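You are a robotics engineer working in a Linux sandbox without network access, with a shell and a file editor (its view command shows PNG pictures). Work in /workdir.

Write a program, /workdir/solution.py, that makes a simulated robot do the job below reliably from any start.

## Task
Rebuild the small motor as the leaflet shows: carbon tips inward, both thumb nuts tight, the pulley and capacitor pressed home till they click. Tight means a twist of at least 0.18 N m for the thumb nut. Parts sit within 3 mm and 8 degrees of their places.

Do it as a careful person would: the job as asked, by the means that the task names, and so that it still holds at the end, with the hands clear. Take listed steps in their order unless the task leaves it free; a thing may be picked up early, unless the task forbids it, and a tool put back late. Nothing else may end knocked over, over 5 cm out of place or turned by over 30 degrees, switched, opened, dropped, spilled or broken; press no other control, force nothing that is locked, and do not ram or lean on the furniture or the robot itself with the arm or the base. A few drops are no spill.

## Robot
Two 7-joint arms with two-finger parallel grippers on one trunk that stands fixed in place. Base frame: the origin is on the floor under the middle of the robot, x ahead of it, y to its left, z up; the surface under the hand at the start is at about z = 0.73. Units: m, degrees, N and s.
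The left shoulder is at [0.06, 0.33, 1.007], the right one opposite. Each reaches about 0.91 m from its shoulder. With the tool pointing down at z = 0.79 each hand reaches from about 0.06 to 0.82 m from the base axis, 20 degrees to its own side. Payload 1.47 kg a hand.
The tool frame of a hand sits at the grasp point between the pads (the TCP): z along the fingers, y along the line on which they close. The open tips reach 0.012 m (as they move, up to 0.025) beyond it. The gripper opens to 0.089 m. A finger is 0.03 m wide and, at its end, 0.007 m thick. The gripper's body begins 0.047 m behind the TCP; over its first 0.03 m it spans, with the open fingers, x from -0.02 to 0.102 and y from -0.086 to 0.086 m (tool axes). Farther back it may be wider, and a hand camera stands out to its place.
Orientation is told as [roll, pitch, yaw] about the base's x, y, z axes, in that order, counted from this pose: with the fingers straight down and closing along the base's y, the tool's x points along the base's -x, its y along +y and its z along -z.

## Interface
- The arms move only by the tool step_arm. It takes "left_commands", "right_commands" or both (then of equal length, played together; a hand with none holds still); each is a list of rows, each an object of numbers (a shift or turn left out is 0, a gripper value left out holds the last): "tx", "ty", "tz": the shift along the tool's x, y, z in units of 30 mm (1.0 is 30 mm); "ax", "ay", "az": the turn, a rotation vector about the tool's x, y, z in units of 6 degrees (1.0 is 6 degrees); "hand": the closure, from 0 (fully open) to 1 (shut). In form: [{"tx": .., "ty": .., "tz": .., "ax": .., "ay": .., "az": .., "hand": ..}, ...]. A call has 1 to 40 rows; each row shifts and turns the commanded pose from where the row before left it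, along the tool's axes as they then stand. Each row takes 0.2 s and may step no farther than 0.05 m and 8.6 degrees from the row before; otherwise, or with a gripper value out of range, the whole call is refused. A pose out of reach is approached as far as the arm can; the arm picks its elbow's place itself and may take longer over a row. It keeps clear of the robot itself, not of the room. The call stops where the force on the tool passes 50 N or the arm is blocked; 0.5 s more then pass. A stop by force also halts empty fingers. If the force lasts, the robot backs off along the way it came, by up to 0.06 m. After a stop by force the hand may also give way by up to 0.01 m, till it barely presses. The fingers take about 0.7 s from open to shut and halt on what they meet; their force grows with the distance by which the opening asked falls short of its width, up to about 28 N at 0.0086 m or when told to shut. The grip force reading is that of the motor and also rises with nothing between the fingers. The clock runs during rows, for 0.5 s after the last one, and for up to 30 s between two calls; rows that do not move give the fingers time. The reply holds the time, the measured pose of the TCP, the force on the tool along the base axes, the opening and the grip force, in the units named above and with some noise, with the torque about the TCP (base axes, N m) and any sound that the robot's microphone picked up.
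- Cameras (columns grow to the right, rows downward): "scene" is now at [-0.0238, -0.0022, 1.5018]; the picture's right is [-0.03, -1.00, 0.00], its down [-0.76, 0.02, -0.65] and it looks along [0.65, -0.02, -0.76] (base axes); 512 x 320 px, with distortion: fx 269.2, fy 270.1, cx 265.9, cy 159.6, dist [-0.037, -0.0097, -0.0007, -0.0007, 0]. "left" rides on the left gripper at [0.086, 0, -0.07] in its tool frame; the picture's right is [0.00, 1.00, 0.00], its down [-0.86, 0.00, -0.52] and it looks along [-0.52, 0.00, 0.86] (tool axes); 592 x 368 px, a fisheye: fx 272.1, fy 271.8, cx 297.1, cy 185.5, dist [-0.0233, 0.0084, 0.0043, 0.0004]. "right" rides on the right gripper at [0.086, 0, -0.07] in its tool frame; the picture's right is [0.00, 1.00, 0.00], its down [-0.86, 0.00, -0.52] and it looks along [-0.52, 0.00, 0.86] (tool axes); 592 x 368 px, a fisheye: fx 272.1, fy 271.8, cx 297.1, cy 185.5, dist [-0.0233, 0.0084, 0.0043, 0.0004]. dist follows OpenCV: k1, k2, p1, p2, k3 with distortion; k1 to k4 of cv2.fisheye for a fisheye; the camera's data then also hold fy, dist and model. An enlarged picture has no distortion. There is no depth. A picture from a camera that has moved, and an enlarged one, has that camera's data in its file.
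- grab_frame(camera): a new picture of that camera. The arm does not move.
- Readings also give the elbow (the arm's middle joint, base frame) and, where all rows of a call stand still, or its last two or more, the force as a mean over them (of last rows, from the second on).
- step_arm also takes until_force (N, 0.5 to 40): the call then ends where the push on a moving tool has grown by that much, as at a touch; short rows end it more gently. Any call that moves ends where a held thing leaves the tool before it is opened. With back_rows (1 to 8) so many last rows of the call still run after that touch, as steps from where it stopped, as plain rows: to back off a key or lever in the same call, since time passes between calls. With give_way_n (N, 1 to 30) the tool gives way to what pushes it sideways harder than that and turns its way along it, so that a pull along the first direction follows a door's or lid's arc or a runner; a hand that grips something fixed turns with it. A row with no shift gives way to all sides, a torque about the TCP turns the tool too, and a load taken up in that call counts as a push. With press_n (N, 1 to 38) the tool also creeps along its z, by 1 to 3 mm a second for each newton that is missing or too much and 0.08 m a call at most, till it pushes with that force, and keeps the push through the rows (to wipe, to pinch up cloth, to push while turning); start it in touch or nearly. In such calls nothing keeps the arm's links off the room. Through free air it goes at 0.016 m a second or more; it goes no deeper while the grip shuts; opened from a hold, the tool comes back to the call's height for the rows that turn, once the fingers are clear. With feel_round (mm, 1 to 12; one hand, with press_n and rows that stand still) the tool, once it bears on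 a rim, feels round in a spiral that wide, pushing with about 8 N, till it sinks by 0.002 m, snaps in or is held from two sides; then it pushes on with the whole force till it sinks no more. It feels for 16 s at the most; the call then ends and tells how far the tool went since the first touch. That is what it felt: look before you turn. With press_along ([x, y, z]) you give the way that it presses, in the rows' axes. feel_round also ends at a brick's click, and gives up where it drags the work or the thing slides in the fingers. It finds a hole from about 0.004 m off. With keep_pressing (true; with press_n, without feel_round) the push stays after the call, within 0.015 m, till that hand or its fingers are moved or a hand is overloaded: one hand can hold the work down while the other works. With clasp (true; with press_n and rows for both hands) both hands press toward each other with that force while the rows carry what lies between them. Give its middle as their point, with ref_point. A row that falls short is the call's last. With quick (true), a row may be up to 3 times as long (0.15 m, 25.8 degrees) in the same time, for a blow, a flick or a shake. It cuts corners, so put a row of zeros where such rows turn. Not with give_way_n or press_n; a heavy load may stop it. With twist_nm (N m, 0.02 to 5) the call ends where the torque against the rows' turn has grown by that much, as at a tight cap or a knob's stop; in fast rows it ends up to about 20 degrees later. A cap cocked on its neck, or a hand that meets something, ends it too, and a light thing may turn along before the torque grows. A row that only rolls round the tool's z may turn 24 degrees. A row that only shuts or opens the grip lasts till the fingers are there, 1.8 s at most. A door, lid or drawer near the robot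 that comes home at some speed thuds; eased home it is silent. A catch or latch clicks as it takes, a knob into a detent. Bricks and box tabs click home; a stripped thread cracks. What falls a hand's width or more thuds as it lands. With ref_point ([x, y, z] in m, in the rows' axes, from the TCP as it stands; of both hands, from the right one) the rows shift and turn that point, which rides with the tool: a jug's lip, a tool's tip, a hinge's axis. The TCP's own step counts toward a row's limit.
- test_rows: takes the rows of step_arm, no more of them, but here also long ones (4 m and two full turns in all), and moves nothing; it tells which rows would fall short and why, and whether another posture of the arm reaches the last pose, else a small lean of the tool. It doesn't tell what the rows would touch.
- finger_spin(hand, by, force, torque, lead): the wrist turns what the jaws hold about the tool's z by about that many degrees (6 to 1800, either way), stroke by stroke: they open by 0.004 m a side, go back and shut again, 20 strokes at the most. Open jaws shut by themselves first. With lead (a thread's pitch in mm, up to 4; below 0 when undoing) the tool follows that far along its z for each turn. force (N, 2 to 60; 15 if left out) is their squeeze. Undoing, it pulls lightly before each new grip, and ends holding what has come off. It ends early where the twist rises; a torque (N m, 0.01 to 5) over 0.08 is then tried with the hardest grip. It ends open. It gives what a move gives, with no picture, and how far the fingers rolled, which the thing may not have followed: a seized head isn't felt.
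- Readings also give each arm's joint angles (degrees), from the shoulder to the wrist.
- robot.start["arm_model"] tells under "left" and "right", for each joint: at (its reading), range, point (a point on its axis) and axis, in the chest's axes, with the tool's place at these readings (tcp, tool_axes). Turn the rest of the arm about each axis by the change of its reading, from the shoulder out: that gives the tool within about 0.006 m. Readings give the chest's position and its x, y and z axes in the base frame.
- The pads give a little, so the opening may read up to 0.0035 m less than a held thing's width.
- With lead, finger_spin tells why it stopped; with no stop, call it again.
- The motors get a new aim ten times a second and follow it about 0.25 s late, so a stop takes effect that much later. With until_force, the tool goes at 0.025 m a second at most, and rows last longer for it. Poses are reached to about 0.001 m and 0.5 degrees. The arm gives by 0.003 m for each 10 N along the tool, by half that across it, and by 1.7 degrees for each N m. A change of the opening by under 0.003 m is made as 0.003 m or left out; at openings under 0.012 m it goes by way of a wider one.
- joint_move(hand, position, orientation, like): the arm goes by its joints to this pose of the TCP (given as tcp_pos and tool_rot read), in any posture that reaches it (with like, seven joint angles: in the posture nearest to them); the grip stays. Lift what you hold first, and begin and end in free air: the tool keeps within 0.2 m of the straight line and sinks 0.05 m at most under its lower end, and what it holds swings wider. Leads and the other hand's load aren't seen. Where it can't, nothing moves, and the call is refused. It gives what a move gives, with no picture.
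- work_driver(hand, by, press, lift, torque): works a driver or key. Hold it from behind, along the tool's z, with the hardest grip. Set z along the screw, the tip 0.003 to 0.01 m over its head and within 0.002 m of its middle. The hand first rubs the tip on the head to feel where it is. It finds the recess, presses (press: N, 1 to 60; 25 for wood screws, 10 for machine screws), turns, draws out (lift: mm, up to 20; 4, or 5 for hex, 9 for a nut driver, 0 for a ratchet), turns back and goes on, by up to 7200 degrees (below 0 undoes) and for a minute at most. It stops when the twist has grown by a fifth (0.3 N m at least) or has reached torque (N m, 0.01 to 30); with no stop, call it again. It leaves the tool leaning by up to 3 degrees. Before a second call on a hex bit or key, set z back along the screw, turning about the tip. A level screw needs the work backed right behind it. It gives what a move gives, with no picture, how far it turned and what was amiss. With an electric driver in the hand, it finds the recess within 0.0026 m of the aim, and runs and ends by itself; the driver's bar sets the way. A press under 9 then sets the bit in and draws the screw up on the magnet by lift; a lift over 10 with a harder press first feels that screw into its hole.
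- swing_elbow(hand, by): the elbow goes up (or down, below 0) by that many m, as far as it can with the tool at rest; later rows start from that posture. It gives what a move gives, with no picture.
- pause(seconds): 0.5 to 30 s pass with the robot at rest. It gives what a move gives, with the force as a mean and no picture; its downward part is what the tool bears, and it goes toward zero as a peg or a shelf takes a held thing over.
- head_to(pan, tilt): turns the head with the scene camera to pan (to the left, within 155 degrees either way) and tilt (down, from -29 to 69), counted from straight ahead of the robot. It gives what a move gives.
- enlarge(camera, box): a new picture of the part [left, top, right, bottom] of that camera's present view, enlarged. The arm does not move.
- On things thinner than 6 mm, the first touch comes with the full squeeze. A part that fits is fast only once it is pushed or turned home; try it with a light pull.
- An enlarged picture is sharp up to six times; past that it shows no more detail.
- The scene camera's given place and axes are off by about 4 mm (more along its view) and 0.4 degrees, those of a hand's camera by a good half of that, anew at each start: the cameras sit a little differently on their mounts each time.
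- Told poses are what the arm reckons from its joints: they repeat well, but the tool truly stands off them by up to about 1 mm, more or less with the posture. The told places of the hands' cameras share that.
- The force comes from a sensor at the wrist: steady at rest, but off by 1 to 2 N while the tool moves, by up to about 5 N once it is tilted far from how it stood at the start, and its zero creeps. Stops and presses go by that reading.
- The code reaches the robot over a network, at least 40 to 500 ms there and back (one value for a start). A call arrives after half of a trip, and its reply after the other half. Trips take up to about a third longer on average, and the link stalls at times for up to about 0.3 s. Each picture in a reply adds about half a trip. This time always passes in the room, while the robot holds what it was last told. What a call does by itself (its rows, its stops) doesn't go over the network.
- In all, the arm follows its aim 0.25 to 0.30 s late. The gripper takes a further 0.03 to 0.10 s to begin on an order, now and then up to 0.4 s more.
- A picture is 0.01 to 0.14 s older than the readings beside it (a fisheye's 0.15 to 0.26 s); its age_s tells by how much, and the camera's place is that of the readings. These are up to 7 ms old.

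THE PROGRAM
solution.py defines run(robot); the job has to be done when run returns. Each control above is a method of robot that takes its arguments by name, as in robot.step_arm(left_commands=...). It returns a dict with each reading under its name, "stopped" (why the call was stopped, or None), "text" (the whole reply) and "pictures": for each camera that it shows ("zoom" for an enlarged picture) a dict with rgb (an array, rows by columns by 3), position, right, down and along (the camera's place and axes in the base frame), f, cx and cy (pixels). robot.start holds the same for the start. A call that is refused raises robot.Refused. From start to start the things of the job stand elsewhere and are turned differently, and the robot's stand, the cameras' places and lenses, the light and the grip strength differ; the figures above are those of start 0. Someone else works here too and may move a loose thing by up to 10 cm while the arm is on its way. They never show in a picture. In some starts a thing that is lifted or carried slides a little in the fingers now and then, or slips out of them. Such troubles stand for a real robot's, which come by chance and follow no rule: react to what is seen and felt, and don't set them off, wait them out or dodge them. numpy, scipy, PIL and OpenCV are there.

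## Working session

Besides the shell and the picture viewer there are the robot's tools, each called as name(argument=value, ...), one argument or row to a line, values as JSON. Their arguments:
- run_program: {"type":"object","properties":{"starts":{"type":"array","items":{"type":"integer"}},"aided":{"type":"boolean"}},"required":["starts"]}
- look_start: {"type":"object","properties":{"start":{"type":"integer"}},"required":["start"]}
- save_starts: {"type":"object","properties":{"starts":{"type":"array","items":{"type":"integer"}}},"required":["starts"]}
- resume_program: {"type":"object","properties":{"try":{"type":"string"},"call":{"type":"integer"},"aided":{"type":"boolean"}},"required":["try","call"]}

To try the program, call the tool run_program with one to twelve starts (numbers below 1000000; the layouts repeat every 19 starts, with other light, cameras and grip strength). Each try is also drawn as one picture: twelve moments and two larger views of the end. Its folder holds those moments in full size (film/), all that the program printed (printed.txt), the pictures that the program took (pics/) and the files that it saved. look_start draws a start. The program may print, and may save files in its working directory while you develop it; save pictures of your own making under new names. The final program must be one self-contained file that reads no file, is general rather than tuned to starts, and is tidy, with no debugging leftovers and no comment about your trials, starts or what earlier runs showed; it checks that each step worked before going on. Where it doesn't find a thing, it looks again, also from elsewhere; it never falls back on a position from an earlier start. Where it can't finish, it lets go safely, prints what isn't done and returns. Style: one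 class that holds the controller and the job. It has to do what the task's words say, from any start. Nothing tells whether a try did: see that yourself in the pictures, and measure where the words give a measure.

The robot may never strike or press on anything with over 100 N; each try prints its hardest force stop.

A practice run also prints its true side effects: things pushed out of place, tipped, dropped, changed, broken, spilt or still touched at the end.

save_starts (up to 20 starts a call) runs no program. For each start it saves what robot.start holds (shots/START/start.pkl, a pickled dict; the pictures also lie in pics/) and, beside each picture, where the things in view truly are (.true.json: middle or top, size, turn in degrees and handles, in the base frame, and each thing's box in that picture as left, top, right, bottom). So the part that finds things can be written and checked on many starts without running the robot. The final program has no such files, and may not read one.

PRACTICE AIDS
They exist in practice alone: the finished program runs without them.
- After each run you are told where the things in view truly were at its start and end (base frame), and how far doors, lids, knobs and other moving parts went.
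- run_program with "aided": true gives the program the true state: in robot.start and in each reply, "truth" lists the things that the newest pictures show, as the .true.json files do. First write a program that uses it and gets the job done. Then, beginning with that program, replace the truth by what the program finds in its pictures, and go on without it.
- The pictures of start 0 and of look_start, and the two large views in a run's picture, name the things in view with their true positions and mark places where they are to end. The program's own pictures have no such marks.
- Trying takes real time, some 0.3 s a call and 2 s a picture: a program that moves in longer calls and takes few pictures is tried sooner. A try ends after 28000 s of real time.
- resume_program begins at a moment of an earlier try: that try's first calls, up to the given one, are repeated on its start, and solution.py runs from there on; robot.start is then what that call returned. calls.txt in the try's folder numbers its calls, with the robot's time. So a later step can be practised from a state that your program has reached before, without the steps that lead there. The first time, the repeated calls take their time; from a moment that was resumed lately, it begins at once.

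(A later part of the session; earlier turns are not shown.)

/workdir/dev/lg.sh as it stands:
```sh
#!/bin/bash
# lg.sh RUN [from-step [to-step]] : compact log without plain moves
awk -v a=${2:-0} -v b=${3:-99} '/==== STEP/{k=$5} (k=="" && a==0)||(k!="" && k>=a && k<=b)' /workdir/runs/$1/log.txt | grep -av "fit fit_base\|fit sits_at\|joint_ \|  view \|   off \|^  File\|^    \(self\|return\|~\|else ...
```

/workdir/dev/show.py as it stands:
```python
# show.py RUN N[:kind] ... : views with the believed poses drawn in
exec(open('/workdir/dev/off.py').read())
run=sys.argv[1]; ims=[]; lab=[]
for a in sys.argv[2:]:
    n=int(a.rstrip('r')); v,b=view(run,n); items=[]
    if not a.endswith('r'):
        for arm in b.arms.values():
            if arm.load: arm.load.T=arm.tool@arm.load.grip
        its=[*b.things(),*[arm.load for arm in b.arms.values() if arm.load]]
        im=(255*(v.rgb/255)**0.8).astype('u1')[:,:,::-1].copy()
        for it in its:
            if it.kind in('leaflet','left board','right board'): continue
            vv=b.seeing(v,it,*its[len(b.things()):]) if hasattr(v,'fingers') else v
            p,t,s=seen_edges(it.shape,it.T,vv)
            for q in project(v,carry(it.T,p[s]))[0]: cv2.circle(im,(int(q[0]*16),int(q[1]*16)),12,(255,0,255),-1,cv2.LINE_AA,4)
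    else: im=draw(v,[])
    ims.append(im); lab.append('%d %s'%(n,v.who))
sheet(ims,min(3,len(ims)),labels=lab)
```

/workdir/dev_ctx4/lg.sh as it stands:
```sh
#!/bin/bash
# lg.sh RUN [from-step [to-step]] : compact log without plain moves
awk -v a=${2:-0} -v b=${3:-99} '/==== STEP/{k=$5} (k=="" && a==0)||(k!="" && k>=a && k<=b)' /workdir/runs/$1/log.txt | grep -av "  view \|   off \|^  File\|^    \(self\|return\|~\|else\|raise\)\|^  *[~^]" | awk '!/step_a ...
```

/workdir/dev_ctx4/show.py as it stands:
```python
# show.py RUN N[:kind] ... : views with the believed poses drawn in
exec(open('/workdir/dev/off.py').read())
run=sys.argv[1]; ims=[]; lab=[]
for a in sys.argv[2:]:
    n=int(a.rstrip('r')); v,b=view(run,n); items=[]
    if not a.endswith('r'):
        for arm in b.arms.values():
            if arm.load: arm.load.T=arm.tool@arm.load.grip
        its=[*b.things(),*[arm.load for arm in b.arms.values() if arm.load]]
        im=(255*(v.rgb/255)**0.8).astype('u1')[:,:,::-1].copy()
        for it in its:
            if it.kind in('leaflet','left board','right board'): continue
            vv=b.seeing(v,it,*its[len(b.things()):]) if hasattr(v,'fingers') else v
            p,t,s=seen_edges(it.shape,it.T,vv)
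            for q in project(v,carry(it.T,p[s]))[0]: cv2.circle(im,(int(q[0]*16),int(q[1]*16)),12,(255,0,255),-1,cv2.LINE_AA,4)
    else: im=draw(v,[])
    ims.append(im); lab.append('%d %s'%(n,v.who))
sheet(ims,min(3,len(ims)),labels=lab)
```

```bash
cd /workdir && W=200 dev/lg.sh 020_start2 0 12 | grep -av "PARTS\|SITS True\|held sup0.9" | head -120
```

```text
[6 25] head_to {'pan': 0, 'tilt': 52} []
[17 52] MOUNT left [0.79 0.32 -0.82] [0. 0.02 -0.26] base [555.6 149.5 743. ] z[0.001 -0. 1. ] yaw-90.1
[30 99] MOUNT right [-0.88 0.21 0.47] [-0.2 0.05 -0. ] base [554.7 151.2 743.8] z[0.002 -0.001 1. ] yaw-90.0
[37 107] MOUNT head [-5.16 1.85 -0.91] [0.06 0.09 -0.33] left board [544.4 391.2 739.2] z[-0. -0.001 1. ] yaw-82.8 right board [545.5 -124.6 738.8] z[0. -0.001 1. ] yaw-88.9 base [554.7 151.2 743.8] z
[37 107] ==== STEP 0 bearing call 37 
[39 142] note bearing sc1.07 [557.4 -18.8 743.4] z[0. -0. 1.] ERR[0.4 1.2 0.4] tilt 0.0/0
[42 152] note bearing sc1.36 [557.7 -19.7 743.4] z[0. -0. 1.] ERR[0.7 0.3 0.4] tilt 0.0/0
[42 152] plan bearing 7.0 left w 30 [8. 0. 31.] yaw-180 lean45 roll-0 c0.8 l0.0 | yaw-180 lean45 roll-0 c2.6 l2.7 
[44 157] step_a l 9 {'until_force': 6} [549.9 -19.5 770. ] F [0. 1.2 -1.2]  w38.8 j133,29
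[48 161] sight bearing [-0.7 0.3 -0.5] [-0.1 -6.9 -0.2] ERR[0.4 0.1 -1. ] tilt 7.3/1
[51 165] sight bearing [-0.7 0.6 -0.4] [-0. -8.2 -0. ] ERR[0.1 -0.5 -0.3] tilt 1.2/7
[54 171] step_a l 6 {'until_force': 6} [545. 150.2 775.9] F [-0.8 0.3 -1. ]  w29.6 j137,38
[54 171] SHORT 3.5 gate 4.0 end 2.4 dF [-0.3 -0.5 0.8]
[57 175] ==== STEP 1 plate call 57 
[60 184] note plate sc1.17 [485.2 436.8 743.8] z[-0. 0. 1.] ERR[1.2 -5.2 -7.2] tilt 0.0/0
[62 191] follow sc0.65 sup0.30
[62 191] !!!! SETBACK the plate does not lie as it did
[62 191] ==== STEP 1 plate call 62 recover
[69 195] ==== STEP 1 plate call 69 
[71 230] note plate sc1.17 [485.4 437. 743.8] z[-0. 0. 1.] ERR[1.4 -5. -7.2] tilt 0.0/0
[73 237] note plate sc1.02 [485.2 442. 751.7] z[0. -0. 1.] ERR[1.2 -0. 0.7] tilt 0.0/0
[73 237] plan plate 3.4 left w 22 [0. 44. 23.] yaw-173 lean-0 roll-0 c2.0 l0.0 | yaw-180 lean-0 roll-0 c0.4 l0.0 
[75 242] step_a l 8 {'until_force': 6} [529.3 447.5 770.4] F [0. 0.8 -0.7]  w30.4 j7,-4
[79 247] held sup0.86 sc1.00
[79 247] sight plate [0.3 0.4 0.2] [-0.2 -0.1 0.2] ERR[1.2 -0.3 -0.3] tilt 0.2/0
[82 257] step_a l 32 {'until_force': 6} [600.9 149.7 783.2] F [-1.5 1.9 5.2]  w22.0 j19,28
[82 257] SHORT 1.0 gate 108.6 end -2.0 dF [-1.5 0.9 5.6]
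[85 261] ==== STEP 2 holder call 85 
[87 269] note holder sc1.14 [467.9 355.2 747.7] z[-0. 0. 1.] ERR[0.9 0.2 0.7] tilt 0.0/0
[89 276] note holder sc1.13 [467.3 354.3 747.7] z[-0. 0. 1.] ERR[0.3 -0.7 0.7] tilt 0.0/0
[89 276] plan holder 0.8 left w 12 [0. -7. 34.] yaw-265 lean-15 roll-0 c0.5 l0.0 | yaw-180 lean-15 roll0 c0.3 l0.0 
[91 280] step_a l 9 {'until_force': 6} [467.8 343.8 773.5] F [-0.3 1.1 -0.8]  w20.9 j30,-52
[95 287] sight holder [0.2 0.9 0.1] [0.7 -0.9 -0.1] ERR[0.8 -1.3 -0.3] tilt 1.1/1
[100 296] step_a l 8 {'until_force': 6} [592.9 149.8 799.6] F [-1.6 1.4 5.1]  w12.2 j31,28
[100 296] SHORT 0.9 gate 4.0 end -2.0 dF [-1.7 0.4 5.3]
[103 300] ==== STEP 3 holder call 103 
[103 300] !!!! SETBACK no holder is to be seen
[103 300] ==== STEP 3 holder call 103 recover
[112 339] SITS False
[112 339] locate sc0.87 sup0.81
[112 339] ==== STEP 3 holder call 112 
[114 346] locate sc0.54 sup0.44
[114 346] !!!! SETBACK the holder is not where it was
[114 346] ==== STEP 3 holder call 114 recover
[123 389] SITS False
[123 389] locate sc0.64 sup0.61
[126 405] SITS False
[126 405] locate sc0.80 sup0.81
[148 465] ==== STEP 3 holder call 148 
[151 473] note holder sc1.10 [394. 443.8 746.4] z[-0.56 -0.04 0.83] ERR[1. -1.2 0.4] tilt 34.1/36
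[152 482] step_a l 19 [363.7 440.9 913.1] F [-1.4 0.9 -1.7]  w20.9 j-87,75 left hand out of reach, approached as far as the arm can: row 15 (row 15: the arm would meet the robot's body; short by 0.029
[152 482] !!!! SETBACK the left hand does not get where it should
[152 482] ==== STEP 3 holder call 152 recover
[153 485] step_a l 14 [333.9 564.2 999.2] F [-0.4 0.7 -0.6]  w20.9 j-12,175 left hand out of reach, approached as far as the arm can: row 12 (row 12: joint 5, 7 at its end (1 is at the shoulder); shor
[153 485] !!!! SETBACK the left hand does not get where it should
[153 485] ==== STEP 3 holder call 153 recover
[163 528] SITS False
[163 528] locate sc0.82 sup0.79
[166 541] SITS False
[166 541] locate sc0.80 sup0.82
[188 599] ==== STEP 3 holder call 188 
[191 609] note holder sc1.00 [394.9 444.2 747.1] z[-0.57 -0.03 0.82] ERR[1.9 -0.8 1.1] tilt 34.9/36
[194 622] note holder sc1.16 [393.8 445. 746.9] z[-0.58 -0.05 0.82] ERR[0.8 0. 0.9] tilt 35.4/36
[194 622] plan holder 6.4 left w 12 [0. -5. 36.] yaw-173 lean65 roll1 c4.6 l0.0 | yaw-180 lean30 roll-0 c0.3 l0.0 
[196 626] step_a l 9 {'until_force': 6} [371.3 442.3 764.8] F [-1.9 1. -1.6]  w20.9 j-148,26
[200 632] sight holder [-0.1 0.6 0.4] [0.3 -0.8 -0. ] ERR[0.8 -0.8 -0.7] tilt 0.9/1
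[205 642] step_a l 8 {'until_force': 6} [519.6 150.3 801.4] F [-1.3 0.8 0.2]  w12.2 j-100,94 stopped in row 8 (left hand): FORCE
[205 642] SHORT 1.4 gate 4.0 end -2.0 dF [0.2 0.2 1.3]
[208 645] ==== STEP 4 sleeve call 208 
[212 661] note sleeve sc1.17 [428. -39.4 753.9] z[0. 0. -1.] ERR[1. 0.6 -0.1] tilt 180.0/0
[214 666] note sleeve sc1.03 [428. -40.3 753.9] z[-0. 0. -1.] ERR[1. -0.3 -0.1] tilt 180.0/0
[214 666] plan sleeve 2.0 left w 14 [12. 0. 35.] yaw-225 lean30 roll-0 c0.3 l0.0 | yaw-195 lean30 roll-0 c0.8 l0.0 
[216 671] step_a l 9 {'until_force': 6} [419.1 -32.3 773.1] F [-0.7 0.5 -0.2]  w22.8 j-24,42
[220 676] sight sleeve [-0.1 0.1 0.2] [-0. 0.7 -0. ] ERR[0.5 -0.4 -0.6] tilt 179.5/0
[225 688] step_a l 31 {'until_force': 6} [545.2 192.5 799.3] F [-1. 0.9 -0.5]  w13.7 j-14,42 stopped in row 31 (left hand): FORCE
[225 688] SHORT 1.1 gate 103.6 end -2.0 dF [-0.3 0.2 0.5]
[228 692] ==== STEP 5 sleeve call 228 
[231 704] note sleeve sc1.20 [418.4 368.9 754.3] z[-0. -0. -1.] ERR[-0.6 0.9 0.3] tilt 180.0/0
[234 718] note sleeve sc1.08 [418.6 369.3 754.3] z[0. 0. -1.] ERR[-0.4 1.3 0.3] tilt 180.0/0
[234 718] plan sleeve 2.0 right w 14 [12. 0. 35.] yaw-120 lean30 roll-0 c0.3 l0.0 | yaw-135 lean30 roll-0 c0.8 l0.0 
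[237 724] step_a r 9 {'until_force': 6} [413.1 359.3 774.9] F [-0.2 0.4 0. ]  w22.8 j25,29
[241 729] held sup0.87 sc0.92
[241 729] sight sleeve [0.2 -0.7 0.3] [-0. 0.8 0. ] ERR[-0.3 1.1 -0. ] tilt 179.2/0
[244 739] step_a r 31 {'until_force': 6} [548. 103.2 800.8] F [-2.1 -1.7 4.6]  w14.1 j20,28
[244 739] SHORT 1.1 gate 103.6 end -2.0 dF [-1.7 -1.9 4.8]
[247 742] ==== STEP 6 stator call 247 
[250 753] note stator sc1.05 [620. 541.5 758.5] z[-0.1 0.18 0.98] ERR[1. -0.5 0.5] tilt 11.9/12
[252 759] note stator sc1.18 [619.6 542. 758.7] z[-0.11 0.19 0.98] ERR[0.6 0. 0.7] tilt 12.5/12
[252 759] plan stator 0.7 left w 58 [7. 0. 51.] yaw-147 lean14 roll12 c0.5 l0.0 | yaw-270 lean15 roll0 c0.3 l0.0 
[254 763] step_a l 9 {'until_force': 6} [610.9 543. 786.3] F [-0.8 0.3 -0.9]  w67.3 j31,19
[258 770] sight stator [-0.3 -1.1 0.1] [0.3 -0.5 0.1] ERR[1.1 -0.5 -0.1] tilt 0.6/1
[261 779] step_a l 25 {'until_force': 6} [554.4 156.2 835. ] F [0.3 0.4 -5.6]  w58.1 j59,-63 stopped in row 25 (left hand): FORCE
[261 779] SHORT 1.2 gate 73.6 end -2.0 dF [0.6 -0.1 0.5]
[264 782] ==== STEP 7 rotor call 264 
[268 798] note rotor sc0.93 [668.2 -277.4 799.6] z[0. 0. 1.] ERR[0.2 2.6 -0.4] tilt 0.0/0
[270 805] note rotor sc1.00 [668.2 -278.7 799.6] z[0. -0. 1.] ERR[0.2 1.3 -0.4] tilt 0.0/0
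[270 805] plan rotor 0.3 right w 10 [5. 0. 136.] yaw-176 lean15 roll-0 c0.1 l0.0 | yaw-135 lean15 roll-0 c0.2 l0.0 
[272 810] step_a r 10 {'until_force': 6} [662.7 -278.5 865.7] F [-0.3 0.2 0. ]  w17.9 j19,11
[274 813] step_a r 19 [663.8 -278.2 999. ] F [-0.4 0.2 -0.1]  w0.0 j22,6 stopped in row 4 (right hand): the held thing left the tool; the commanded pose is now the measured one
[274 813] !!!! SETBACK the right hand does not get where it should
[274 813] ==== STEP 7 rotor call 274 recover
[281 816] ==== STEP 7 rotor call 281 
[283 851] locate sc0.87 sup0.75
[283 851] note rotor sc0.87 [664.8 -280.2 802.7] z[-0. -0.03 1. ] ERR[-0.2 -0.2 2.7] tilt 1.9/0
[285 857] follow sc0.74 sup0.50
[285 857] note rotor sc0.74 [664.8 -276.8 799.7] z[0. -0.03 1. ] ERR[-0.2 3.2 -0.3] tilt 1.9/0
[285 857] plan rotor 0.3 right w 10 [5. 0. 136.] yaw-178 lean15 roll-2 c0.1 l0.0 | yaw-135 lean15 roll-0 c0.2 l0.0 
[287 863] step_a r 10 {'until_force': 6} [659.7 -278.8 865.8] F [-0.2 0.1 0. ]  w18.6 j8,4
[291 868] held sup0.51 sc0.74
[291 868] sight rotor [0.2 -0.5 0.2] [0.3 -0.2 0.1] ERR[-0.8 0.4 3.7] tilt 0.6/0
[296 880] step_a r 22 {'until_force': 6} [551. 146.3 886.1] F [-0.3 0.2 -1.3]  w9.5 j21,9 stopped in row 21 (right hand): FORCE
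[297 882] step_a r 6 {'until_force': 6} [550.8 146.7 886.1] F [-0.4 0.3 -1.4]  w9.5 j21,9 stopped in row 5 (right hand): FORCE
[298 884] step_a r 6 {'until_force': 6} [550.8 146.8 886.1] F [-0.1 0.7 -1.4]  w9.5 j21,10 stopped in row 5 (right hand): FORCE
[299 885] step_a r 6 {'until_force': 6} [550.9 146.7 886.1] F [-0.1 0.2 -1.5]  w9.5 j21,10 stopped in row 5 (right hand): FORCE
[299 885] SHORT 5.8 gate 24.0 end -2.0 dF [0.1 0. 1.8]
[301 887] held sup0.52 sc0.71
[301 887] sight rotor [2.6 -0.1 0.8] [-0.3 0.9 -0.1] ERR[2.3 2.2 4. ] tilt 1.2/0
[303 893] step_a r 22 {'until_force': 6} [549.3 145. 888.8] F [3.3 2.5 -4.4]  w9.5 j21,8 stopped in row 16 (right hand): FORCE
[304 896] step_a r 7 {'until_force': 6} [549.3 145.1 886.3] F [1.3 0.6 -1. ]  w9.5 j21,8 stopped in row 7 (right hand): FORCE
[305 897] step_a r 6 {'until_force': 6} [549.6 145.2 886.3] F [1.4 0.6 -1.1]  w9.5 j21,8 stopped in row 5 (right hand): FORCE
```

```bash
cd /workdir && W=170 dev/lg.sh 020_start2 7 12 | grep -av "PARTS\|SITS True\|held sup0.9\|FORCE$" | sed -n 18,70p; grep -a PARTS runs/020_start2/log.txt | cut -c1-900 | sed -n '1p;3p'; grep -a -B1 joint_move runs/020_start2/calls.txt | head -8 | cut -c1-150
```

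```text
[299 885] SHORT 5.8 gate 24.0 end -2.0 dF [0.1 0. 1.8]
[301 887] held sup0.52 sc0.71
[301 887] sight rotor [2.6 -0.1 0.8] [-0.3 0.9 -0.1] ERR[2.3 2.2 4. ] tilt 1.2/0
[306 899] SHORT 5.9 gate 24.0 end -2.0 dF [0.9 0. 2.1]
[308 901] held sup0.71 sc0.85
[308 901] sight rotor [4.5 -0.6 1.7] [-0.2 2.8 0. ] ERR[0.8 2.7 3.7] tilt 1.8/2
[315 914] SHORT 5.4 gate 24.0 end -2.0 dF [0.2 -0.3 1.9]
[317 916] held sup0.73 sc0.85
[317 916] sight rotor [4.5 -0.4 1.7] [-0.1 2.8 0. ] ERR[1.7 3.1 3.7] tilt 0.4/0
[324 930] SHORT 5.2 gate 24.0 end -2.0 dF [0.1 0. 2. ]
[326 932] held sup0.78 sc0.93
[326 932] sight rotor [5. -1. 1.8] [0.1 3. 0.1] ERR[1.7 3.1 3.8] tilt 0.2/0
[331 943] SHORT 5.4 gate 24.0 end -2.0 dF [0.6 0.4 2. ]
[333 945] held sup0.68 sc0.85
[333 945] sight rotor [4.9 -0.9 5.6] [-0.2 5.5 0.3] ERR[-0.1 2.3 -0.4] tilt 1.8/2
[335 952] SHORT 1.7 gate 24.0 end -2.0 dF [0. 0. 2.4]
[338 955] ==== STEP 8 sleeve call 338 
[341 967] note sleeve sc1.21 [523.7 279.1 754.3] z[0. -0. -1.] ERR[1.7 -0.9 0.3] tilt 180.0/0
[344 978] note sleeve sc1.18 [523.4 279.8 754.3] z[0. 0. -1.] ERR[1.4 -0.2 0.3] tilt 180.0/0
[346 982] note sleeve sc1.15 [523.3 279.6 754.3] z[0. 0. -1.] ERR[1.3 -0.4 0.3] tilt 180.0/0
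[348 986] note sleeve sc1.17 [523.6 279.5 754.3] z[0. 0. -1.] ERR[1.6 -0.5 0.3] tilt 180.0/0
[348 986] plan sleeve 0.7 left w 14 [0. 0. 26.] yaw-164 lean0 roll0 c0.0 l0.0 | yaw-255 lean-0 roll0 c0.6 l0.0 
[350 992] step_a l 10 {'until_force': 6} [524. 279.9 764.8] F [-0.5 0.3 -0.5]  w22.8 j19,30
[354 997] held sup0.87 sc0.86
[354 997] sight sleeve [-0.4 -0.5 0.3] [0.1 1. 0. ] ERR[0.6 -0.6 0. ] tilt 178.8/0
[357 1005] step_a l 20 {'until_force': 6} [555.7 188.1 844.8] F [-2. 1. 3.6]  w13.3 j30,-49
[357 1005] SHORT 0.8 gate 49.6 end -2.0 dF [-1.1 0.8 4.1]
[360 1008] ==== STEP 9 sleeve call 360 
[363 1021] note sleeve sc1.22 [492.9 -254.4 753.8] z[-0. 0. -1.] ERR[-0.1 1.6 -0.2] tilt 180.0/0
[365 1027] note sleeve sc1.06 [492.7 -254.5 753.9] z[-0. -0. -1.] ERR[-0.3 1.5 -0.1] tilt 180.0/0
[365 1027] plan sleeve 1.1 right w 14 [5. 0. 33.] yaw-150 lean15 roll0 c0.1 l0.0 | yaw-135 lean15 roll-0 c0.6 l0.0 
[367 1031] step_a r 9 {'until_force': 6} [488.6 -256.2 771.9] F [-0.3 -0.1 0.3]  w23.2 j10,-43
[371 1037] sight sleeve [0.2 -0.8 0.3] [-0. 0.7 0. ] ERR[0. 0.6 -0.8] tilt 179.2/0
[375 1044] SHORT 46.1 gate 49.6 end -2.0 dF [0.3 0.2 0. ]
[377 1045] sight sleeve [0.7 -0.5 0.3] [0.1 -2.1 0. ] ERR[-0.2 1.3 -0.2] tilt 177.1/3
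[381 1054] step_a r 20 {'until_force': 6} [550.9 106.2 851.6] F [1.7 2.2 2.3]  w13.3 j17,5
[381 1054] SHORT 0.3 gate 49.6 end -2.0 dF [2. 1.9 1.9]
[384 1057] ==== STEP 10 fan call 384 
[386 1062] note fan sc1.00 [631.4 -197.5 747.9] z[-0. 0. 1.] ERR[-0.6 1.5 -0.1] tilt 0.0/0
[388 1068] note fan sc1.07 [631.9 -198.1 747.9] z[0. 0. 1.] ERR[-0.1 0.9 -0.1] tilt 0.0/0
[388 1068] plan fan 0.8 right w 54 [-1. 0. 23.] yaw-164 lean15 roll0 c0.1 l0.0 | yaw-105 lean15 roll-0 c0.1 l0.0 
[390 1073] step_a r 9 {'until_force': 6} [633.5 -197.9 765.7] F [-0.5 0.1 0.2]  w63.5 j6,0
[394 1079] sight fan [1.5 -0.6 0.6] [0.3 -0.2 -0.1] ERR[-0.2 2. -0.7] tilt 0.5/1
[397 1087] step_a r 19 {'until_force': 6} [555.5 151.8 856.7] F [-0.9 -0.2 2.8]  w52.1 j23,-28
[397 1087] SHORT -0.1 gate 51.7 end -2.0 dF [-0.6 -0.3 2.7]
[400 1090] ==== STEP 11 bracket call 400 
[402 1097] note bracket sc1.14 [551.3 -164. 753.4] z[-0. 0. 1.] ERR[0.3 2. 0.4] tilt 0.0/0
[404 1106] note bracket sc1.07 [550.6 -163.8 753.4] z[0. 0. 1.] ERR[-0.4 2.2 0.4] tilt 0.0/0
[404 1106] plan bracket 0.5 right w 44 [-5. 0. 24.] yaw-89 lean15 roll-0 c0.3 l0.0 | yaw-90 lean15 roll-0 c0.2 l0.0 
[406 1110] step_a r 9 {'until_force': 6} [550.8 -169.4 770.3] F [-0.4 0.2 0.1]  w53.2 j-2,-100
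[410 1115] held sup0.77 sc1.03
[410 1115] sight bracket [-0.2 -0.2 -0.1] [0.1 -0.2 0. ] ERR[-0.7 1.8 -0.4] tilt 0.3/0
[414 1124] step_a r 14 {'until_force': 6} [555.7 145.9 872.5] F [-1. -0.5 1.9]  w44.1 j2,-56
[37 107] PARTS 51s sleeve 1.11 [427 -39 754] up1.0; plate 1.10 [488 449 744] up1.0; bracket 1.09 [ 554 -166  745] up-1.0; nut 1.08 [ 447 -102  747] up1.0; nut 1.07 [ 414 -164  747] up1.0; sleeve 1.07 [418 369 754] up1.0; sleeve 1.07 [522 281 754] up1.0; washer 1.05 [ 499 -102  740] up1.0; fan 1.04 [ 636 -200  744] up1.0; washer 1.01 [ 500 -153  740] up1.0; sleeve 0.99 [ 500 -258  745] up1.0; stator 0.96 [622 548 753] up1.0; capacitor 0.96 [657 323 752] up0.0; bearing 0.95 [514 330 744] up1.0; bearing 0.93 [557 -18 743] up1.0; pulley 0.92 [ 391 -119  740] up1.0; holder 0.91 [466 356 747] up1.0; rotor 0.84 [ 668 -279  800] up1.0; holder 0.53 [396 451 738] up1.0;
[110 304] PARTS 50s sleeve 1.12 [427 -39 754] up1.0; bracket 1.08 [ 554 -166  745] up-1.0; sleeve 1.08 [418 369 754] up1.0; nut 1.06 [ 414 -164  747] up1.0; washer 1.06 [ 499 -102  740] up1.0; sleeve 1.04 [522 281 754] up1.0; fan 1.04 [ 636 -199  744] up1.0; nut 1.03 [ 447 -102  747] up1.0; washer 0.99 [ 500 -153  740] up1.0; sleeve 0.98 [ 500 -258  745] up1.0; capacitor 0.96 [656 323 752] up0.0; stator 0.96 [623 548 753] up1.0; bearing 0.93 [513 330 744] up1.0; pulley 0.89 [ 391 -119  740] up1.0; rotor 0.83 [ 670 -279  799] up1.0; holder 0.53 [397 451 738] up1.0;
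4 22.3 s step_arm
5 24.1 s joint_move
--
27 87.6 s step_arm
28 91.2 s joint_move
--
154 486.3 s step_arm
155 491.8 s joint_move
```

```bash
cd /workdir && W=170 dev/lg.sh 020_start9 0 19 | grep -av "PARTS\|SITS True\|held sup0.9\|FORCE$\|step_a" | cut -c1-150 | awk '!/note/ || /ERR\[[^]]*[3-9]\.[0-9]/' | head -130
```

```text
[6 25] head_to {'pan': 0, 'tilt': 52} []
[17 52] MOUNT left [0.96 0.62 1.89] [-0.09 -0.08 0.22] base [654. -51.1 743.1] z[0.003 0. 1. ] yaw-90.0
[30 94] MOUNT right [1.67 0.47 1.66] [0.06 -0.12 -0.08] base [655.4 -50.1 743.9] z[0.003 0. 1. ] yaw-90.1
[37 102] MOUNT head [-1.84 0.14 -6.76] [-0.17 -0.06 -0.13] left board [643.1 233.9 738.7] z[0. 0.001 1. ] yaw-88.3 right board [641.6 -335.2 738.8] z[
[37 102] ==== STEP 0 bearing call 37 
[41 141] plan bearing 5.3 right w 30 [0. 0. 27.] yaw-226 lean0 roll-0 c0.1 l0.0 | yaw90 lean0 roll0 c3.7 l2.4 
[47 151] sight bearing [-0.5 -1.2 0. ] [0.2 -1.1 0. ] ERR[0.9 -0.4 -0.6] tilt 179.0/0
[52 159] SHORT 14.2 gate 4.0 end 2.4 dF [-3.9 -2.9 -9.9]
[54 160] held sup0.78 sc0.83
[54 160] sight bearing [-0.7 -0.9 -0.1] [0.1 -0.5 0. ] ERR[0.1 -0.4 -0.4] tilt 179.5/1
[58 164] SHORT 14.2 gate 4.0 end 2.4 dF [0.7 0.6 -12.6]
[60 165] held sup0.83 sc0.89
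[60 165] sight bearing [-0.4 -0.8 0. ] [0.2 -0.3 0. ] ERR[0.8 -0. 0. ] tilt 179.9/1
[64 169] SHORT 13.6 gate 4.0 end 2.4 dF [4.1 0.1 -13.6]
[66 170] held sup0.79 sc0.86
[66 170] sight bearing [-0.3 -0.8 0. ] [0.1 -0.6 0. ] ERR[0.2 0.1 0.1] tilt 178.6/1
[70 175] SHORT 13.5 gate 4.0 end 2.4 dF [-2.4 -2.4 -9.4]
[72 176] held sup0.83 sc0.89
[72 176] sight bearing [-0.2 -0.5 0. ] [0.1 -0.5 0. ] ERR[0.7 -0.5 0.3] tilt 178.9/1
[76 180] SHORT 13.7 gate 4.0 end 2.4 dF [7.5 3.8 -14.1]
[78 181] held sup0.80 sc0.89
[78 181] sight bearing [-0.7 -1. 0.1] [-0.2 -0.6 0. ] ERR[1.3 0.4 -0.7] tilt 179.0/1
[82 186] SHORT 13.9 gate 4.0 end 2.4 dF [-3.6 3.8 -11. ]
[84 187] held sup0.75 sc0.83
[84 187] sight bearing [-0.2 -0.9 0. ] [-0. -0.8 0. ] ERR[0.9 -0.1 -0.5] tilt 178.8/1
[88 191] SHORT 13.9 gate 4.0 end 2.4 dF [-1.2 -4.9 -11. ]
[90 192] held sup0.77 sc0.84
[90 192] sight bearing [-0.2 -1.1 0.1] [0.1 -0.9 0. ] ERR[0.4 0.3 -0.7] tilt 178.3/1
[94 197] SHORT 13.9 gate 4.0 end 2.4 dF [1.4 4.2 -13.3]
[95 198] !!!! SETBACK the bearing does not go home
[95 198] ==== STEP 0 bearing call 95 recover
[95 198] spots [658. 467. 730.] [518. -48. 730.] [623. -568. 730.]
[108 251] SITS False
[108 251] locate sc0.61 sup0.48
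[111 261] SITS False
[111 261] locate sc0.59 sup0.47
[118 276] ==== STEP 0 bearing call 118 
[122 285] plan bearing 7.0 left w 30 [8. 0. 31.] yaw-225 lean45 roll0 c0.7 l0.0 | yaw-180 lean45 roll0 c2.6 l2.7 
[128 294] sight bearing [-0.6 1.3 -0.4] [0. -0.6 0. ] ERR[-0.1 -1.4 -0.8] tilt 1.0/1
[133 302] SHORT 2.5 gate 4.0 end 2.7 dF [-0.2 0.1 0.5]
[136 305] ==== STEP 1 plate call 136 
[142 326] plan plate 1.2 left w 22 [0. 41. 26.] yaw-178 lean15 roll0 c0.1 l0.0 | yaw-180 lean15 roll0 c0.3 l0.0 
[148 335] sight plate [0. 0.6 -0.2] [0.1 0.4 -0.4] ERR[-0.8 -0.5 0. ] tilt 0.1/0
[153 347] SHORT 0.8 gate 108.6 end -2.0 dF [0.8 1.3 5. ]
[156 350] ==== STEP 2 holder call 156 
[162 380] plan holder 3.3 right w 12 [0. -10. 32.] yaw-255 lean0 roll-0 c0.5 l0.0 | yaw-180 lean-0 roll0 c2.1 l0.0 
[168 390] held sup0.86 sc0.95
[168 390] sight holder [0.5 -0. 0. ] [0.1 -0.4 0. ] ERR[0.1 -0.1 -0.4] tilt 0.8/1
[172 397] SHORT 0.2 gate 4.0 end -2.0 dF [-0.4 -0.4 3. ]
[175 400] ==== STEP 3 holder call 175 
[181 417] plan holder 3.8 left w 12 [0. -10. 32.] yaw-182 lean-0 roll0 c1.1 l0.0 | yaw-0 lean0 roll-0 c2.0 l0.0 
[187 428] sight holder [1.3 -1. 0.2] [-0.7 0.6 -0.2] ERR[-0.9 -0.8 -0.9] tilt 0.7/0
[192 437] SHORT 2.2 gate 4.0 end -2.0 dF [0.3 -0.2 -0.2]
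[194 438] sight holder [1.3 -1. 0.2] [-0.7 0.8 -0.2] ERR[-0.3 -1.5 -0. ] tilt 0.4/1
[198 444] SHORT 2.9 gate 4.0 end -2.0 dF [-0.8 -0.1 1. ]
[200 445] sight holder [1.2 -0.9 0.2] [-0.9 0.7 -0.3] ERR[-0.9 -1.3 -1.1] tilt 0.2/1
[204 451] SHORT 3.9 gate 4.0 end -2.0 dF [0. -0.2 0.9]
[206 452] sight holder [1.3 -1. 0.2] [-0.8 1. -0.4] ERR[-0.6 -1.3 -0.3] tilt 0.9/1
[208 456] SHORT -0.1 gate 4.0 end -2.0 dF [0.4 0.2 1.2]
[211 459] ==== STEP 4 sleeve call 211 
[215 477] plan sleeve 2.0 left w 14 [12. 0. 35.] yaw-222 lean30 roll-0 c0.3 l0.0 | yaw-210 lean30 roll0 c0.8 l0.0 
[221 486] sight sleeve [-0.2 1. -0.3] [-0.2 -0.3 -0.1] ERR[-1. -1.2 -0.4] tilt 0.6/1
[226 497] SHORT 0.7 gate 103.6 end -2.0 dF [-0.4 0.2 2.6]
[229 501] ==== STEP 5 sleeve call 229 
[235 525] plan sleeve 2.0 right w 14 [12. 0. 35.] yaw-132 lean30 roll-0 c0.3 l0.0 | yaw-150 lean30 roll-0 c0.8 l0.0 
[241 535] sight sleeve [-0.3 0.4 -0.1] [-0. 0.3 -0. ] ERR[0.7 -0. -0.8] tilt 179.7/0
[245 546] SHORT 0.7 gate 103.6 end -2.0 dF [0.5 0.3 2.7]
[248 549] ==== STEP 6 stator call 248 
[253 563] plan stator 1.2 left w 58 [-25. 0. 47.] yaw-140 lean30 roll-0 c0.4 l0.0 | yaw90 lean30 roll0 c0.5 l0.0 
[259 575] sight stator [1.5 0.7 0.9] [-0.1 0.2 0. ] ERR[-0.9 -1.6 -0.1] tilt 0.6/1
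[263 585] SHORT 0.5 gate 73.6 end -2.0 dF [-0.2 0.5 4.2]
[266 589] ==== STEP 7 rotor call 266 
[270 604] locate sc0.79 sup0.59
[272 610] plan rotor 0.6 right w 10 [11. 0. 134.] yaw-195 lean15 roll-0 c0.3 l0.0 | yaw-150 lean15 roll-0 c0.1 l0.0 
[278 620] held sup0.73 sc0.92
[278 620] sight rotor [1.2 0.4 0.3] [-0. 0.9 0. ] ERR[1.1 0.2 -0.9] tilt 0.7/1
[281 629] SHORT 0.2 gate 24.0 end -2.0 dF [0.7 0.2 1.7]
[284 632] ==== STEP 8 sleeve call 284 
[289 647] plan sleeve 1.0 left w 14 [5. 0. 33.] yaw-195 lean15 roll0 c0.1 l0.0 | yaw-210 lean15 roll0 c0.6 l0.0 
[295 656] sight sleeve [0.4 1.2 0.4] [-0.1 0.7 -0. ] ERR[-0.3 -1.7 -0.6] tilt 0.8/0
[300 665] SHORT -0.1 gate 49.6 end -2.0 dF [-0.7 0.3 3.1]
[303 668] ==== STEP 9 sleeve call 303 
[307 682] follow sc0.07 sup0.07
[307 682] !!!! SETBACK the sleeve does not lie as it did
[307 682] ==== STEP 9 sleeve call 307 recover
[315 693] ==== STEP 9 sleeve call 315 
[320 724] plan sleeve 5.6 right w 14 [23. 0. 21.] yaw-192 lean-15 roll0 c0.3 l0.0 | yaw-150 lean75 roll0 c2.8 l1.3 
[326 734] sight sleeve [0.3 0.3 0.5] [-0. -0.8 -0.1] ERR[0.6 -0.2 0.7] tilt 1.1/180
[330 741] SHORT 46.6 gate 49.6 end 1.3 dF [-0.4 -0.3 -0.2]
[332 742] sight sleeve [0.3 0.7 0.5] [-0. -1. -0.1] ERR[0.5 -0.5 1.5] tilt 0.3/179
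[336 750] SHORT 1.2 gate 49.6 end 1.3 dF [2.7 0.2 0.7]
[339 753] ==== STEP 10 fan call 339 
[342 763] !!!! SETBACK the right hand does not get where it should
[342 763] ==== STEP 10 fan call 342 recover
[350 772] ==== STEP 10 fan call 350 
[354 796] plan fan 1.0 right w 54 [0. 0. 22.] yaw-186 lean-0 roll-0 c0.0 l0.0 | yaw-120 lean-0 roll-0 c0.6 l0.0 
[360 806] sight fan [-0.3 1.4 -0. ] [1. -0.4 -0.1] ERR[0.3 -0.6 -0.5] tilt 1.1/1
[365 816] SHORT -0.1 gate 51.7 end -2.0 dF [-0.1 -0.1 3. ]
[368 819] ==== STEP 11 bracket call 368 
[370 827] note bracket sc1.16 [647.1 -374.1 747.9] z[-0.02 -0.01 1. ] ERR[4.1 1.9 -5.1] tilt 1.3/0
[374 844] plan bracket 1.0 right w 44 [0. 0. 24.] yaw-96 lean-0 roll-0 c0.3 l0.0 | yaw-90 lean-0 roll-0 c0.7 l0.0 
[380 853] held sup0.74 sc1.02
[380 853] sight bracket [0. 1.2 0.1] [0.1 -0.1 -0.2] ERR[1.4 0.8 -0.3] tilt 0.4/0
[385 861] SHORT 0.2 gate 19.6 end -2.0 dF [-0.6 0.1 3.5]
[388 864] ==== STEP 12 washer call 388 
[390 870] note washer sc1.05 [592.9 -298.8 739.9] z[0. -0. 1.] ERR[-0.1 6.2 -8.1] tilt 0.0/0
[390 870] spots [658. 467. 730.] [518. -48. 730.] [628. -568. 730.]
[390 870] !!!! SETBACK no way shows to take the washer
[390 870] ==== STEP 12 washer call 390 recover
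[397 874] ==== STEP 12 washer call 397 
[399 884] note washer sc1.06 [592.8 -299.3 739.9] z[-0. -0. 1.] ERR[-0.2 5.7 -8.1] tilt 0.0/0
[399 884] spots [658. 467. 730.] [518. -48. 730.] [628. -568. 730.]
[399 884] !!!! SETBACK no way shows to take the washer
[399 884] ==== STEP 12 washer call 399 recover
[406 888] ==== STEP 12 washer call 406 
[408 899] note washer sc1.11 [592.8 -312.1 739.9] z[0. -0. 1.] ERR[-0.2 -7.1 -8.1] tilt 0.0/0
[408 899] spots [658. 467. 730.] [518. -48. 730.] [628. -568. 730.]
[408 899] !!!! SETBACK no way shows to take the washer
[408 899] ==== STEP 12 washer call 408 recover
[415 904] ==== STEP 12 washer call 415 
[417 914] note washer sc1.06 [592.8 -299.2 739.9] z[-0. -0. 1.] ERR[-0.2 5.8 -8.1] tilt 0.0/0
[417 914] spots [658. 467. 730.] [518. -48. 730.] [628. -568. 730.]
[417 914] !!!! SETBACK no way shows to take the washer
[417 914] ==== STEP 12 washer call 417 recover
[424 917] ==== STEP 12 washer call 424 
[426 930] note washer sc1.18 [597.3 -301.6 739.9] z[0. -0. 1.] ERR[4.3 3.4 -8.1] tilt 0.0/0
[426 930] spots [658. 467. 730.] [518. -48. 730.] [628. -568. 730.]
[426 930] !!!! SETBACK no way shows to take the washer
[426 930] ==== STEP 12 washer call 426 recover
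[433 934] ==== STEP 12 washer call 433 
```

```bash
cd /workdir && grep -a "^\[34[0-2] " runs/020_start9/log.txt | cut -c1-330; python dev/show.py 020_start2 291 291r 114 114r 48 48r
```

```text
[340 759]   step_a r 15  [ 706.4 -207.8  931.5] F [ 0.5  0.7 -0.9] M [-0.11 -0.01 -0.04] w18.4 j19,-143
[341 759]   view right [397. 124. 523. 250.] inspect
[341 759]     note fan sc1.23 [ 719.7 -418.8  748. ] z[0. 0. 1.] ERR[ 0.7  0.2 -0. ] tilt 0.0/0
[341 759]     plan fan 1.1 right w 54 [ 0.  0. 22.] yaw-186 lean-0 roll0 c0.1 l0.0 | yaw-120 lean-0 roll-0 c0.6 l0.0 
[342 763]   step_a r 14  [ 708.3 -260.8  926. ] F [ 0.3  0.5 -0.8] M [-0.09 -0.01 -0.01] w62.8 j37,-156 right hand out of reach, approached as far as the arm can: row 4 (row 4: the arm is stretched; short by 0.027 m and 4.0 degrees)
[342 763]      off [-11.4 158.  126.3] [ -2.3 -23.4   0.4]
[342 763] !!!! SETBACK the right hand does not get where it should
[342 763] ==== STEP 10 fan call 342 recover
```

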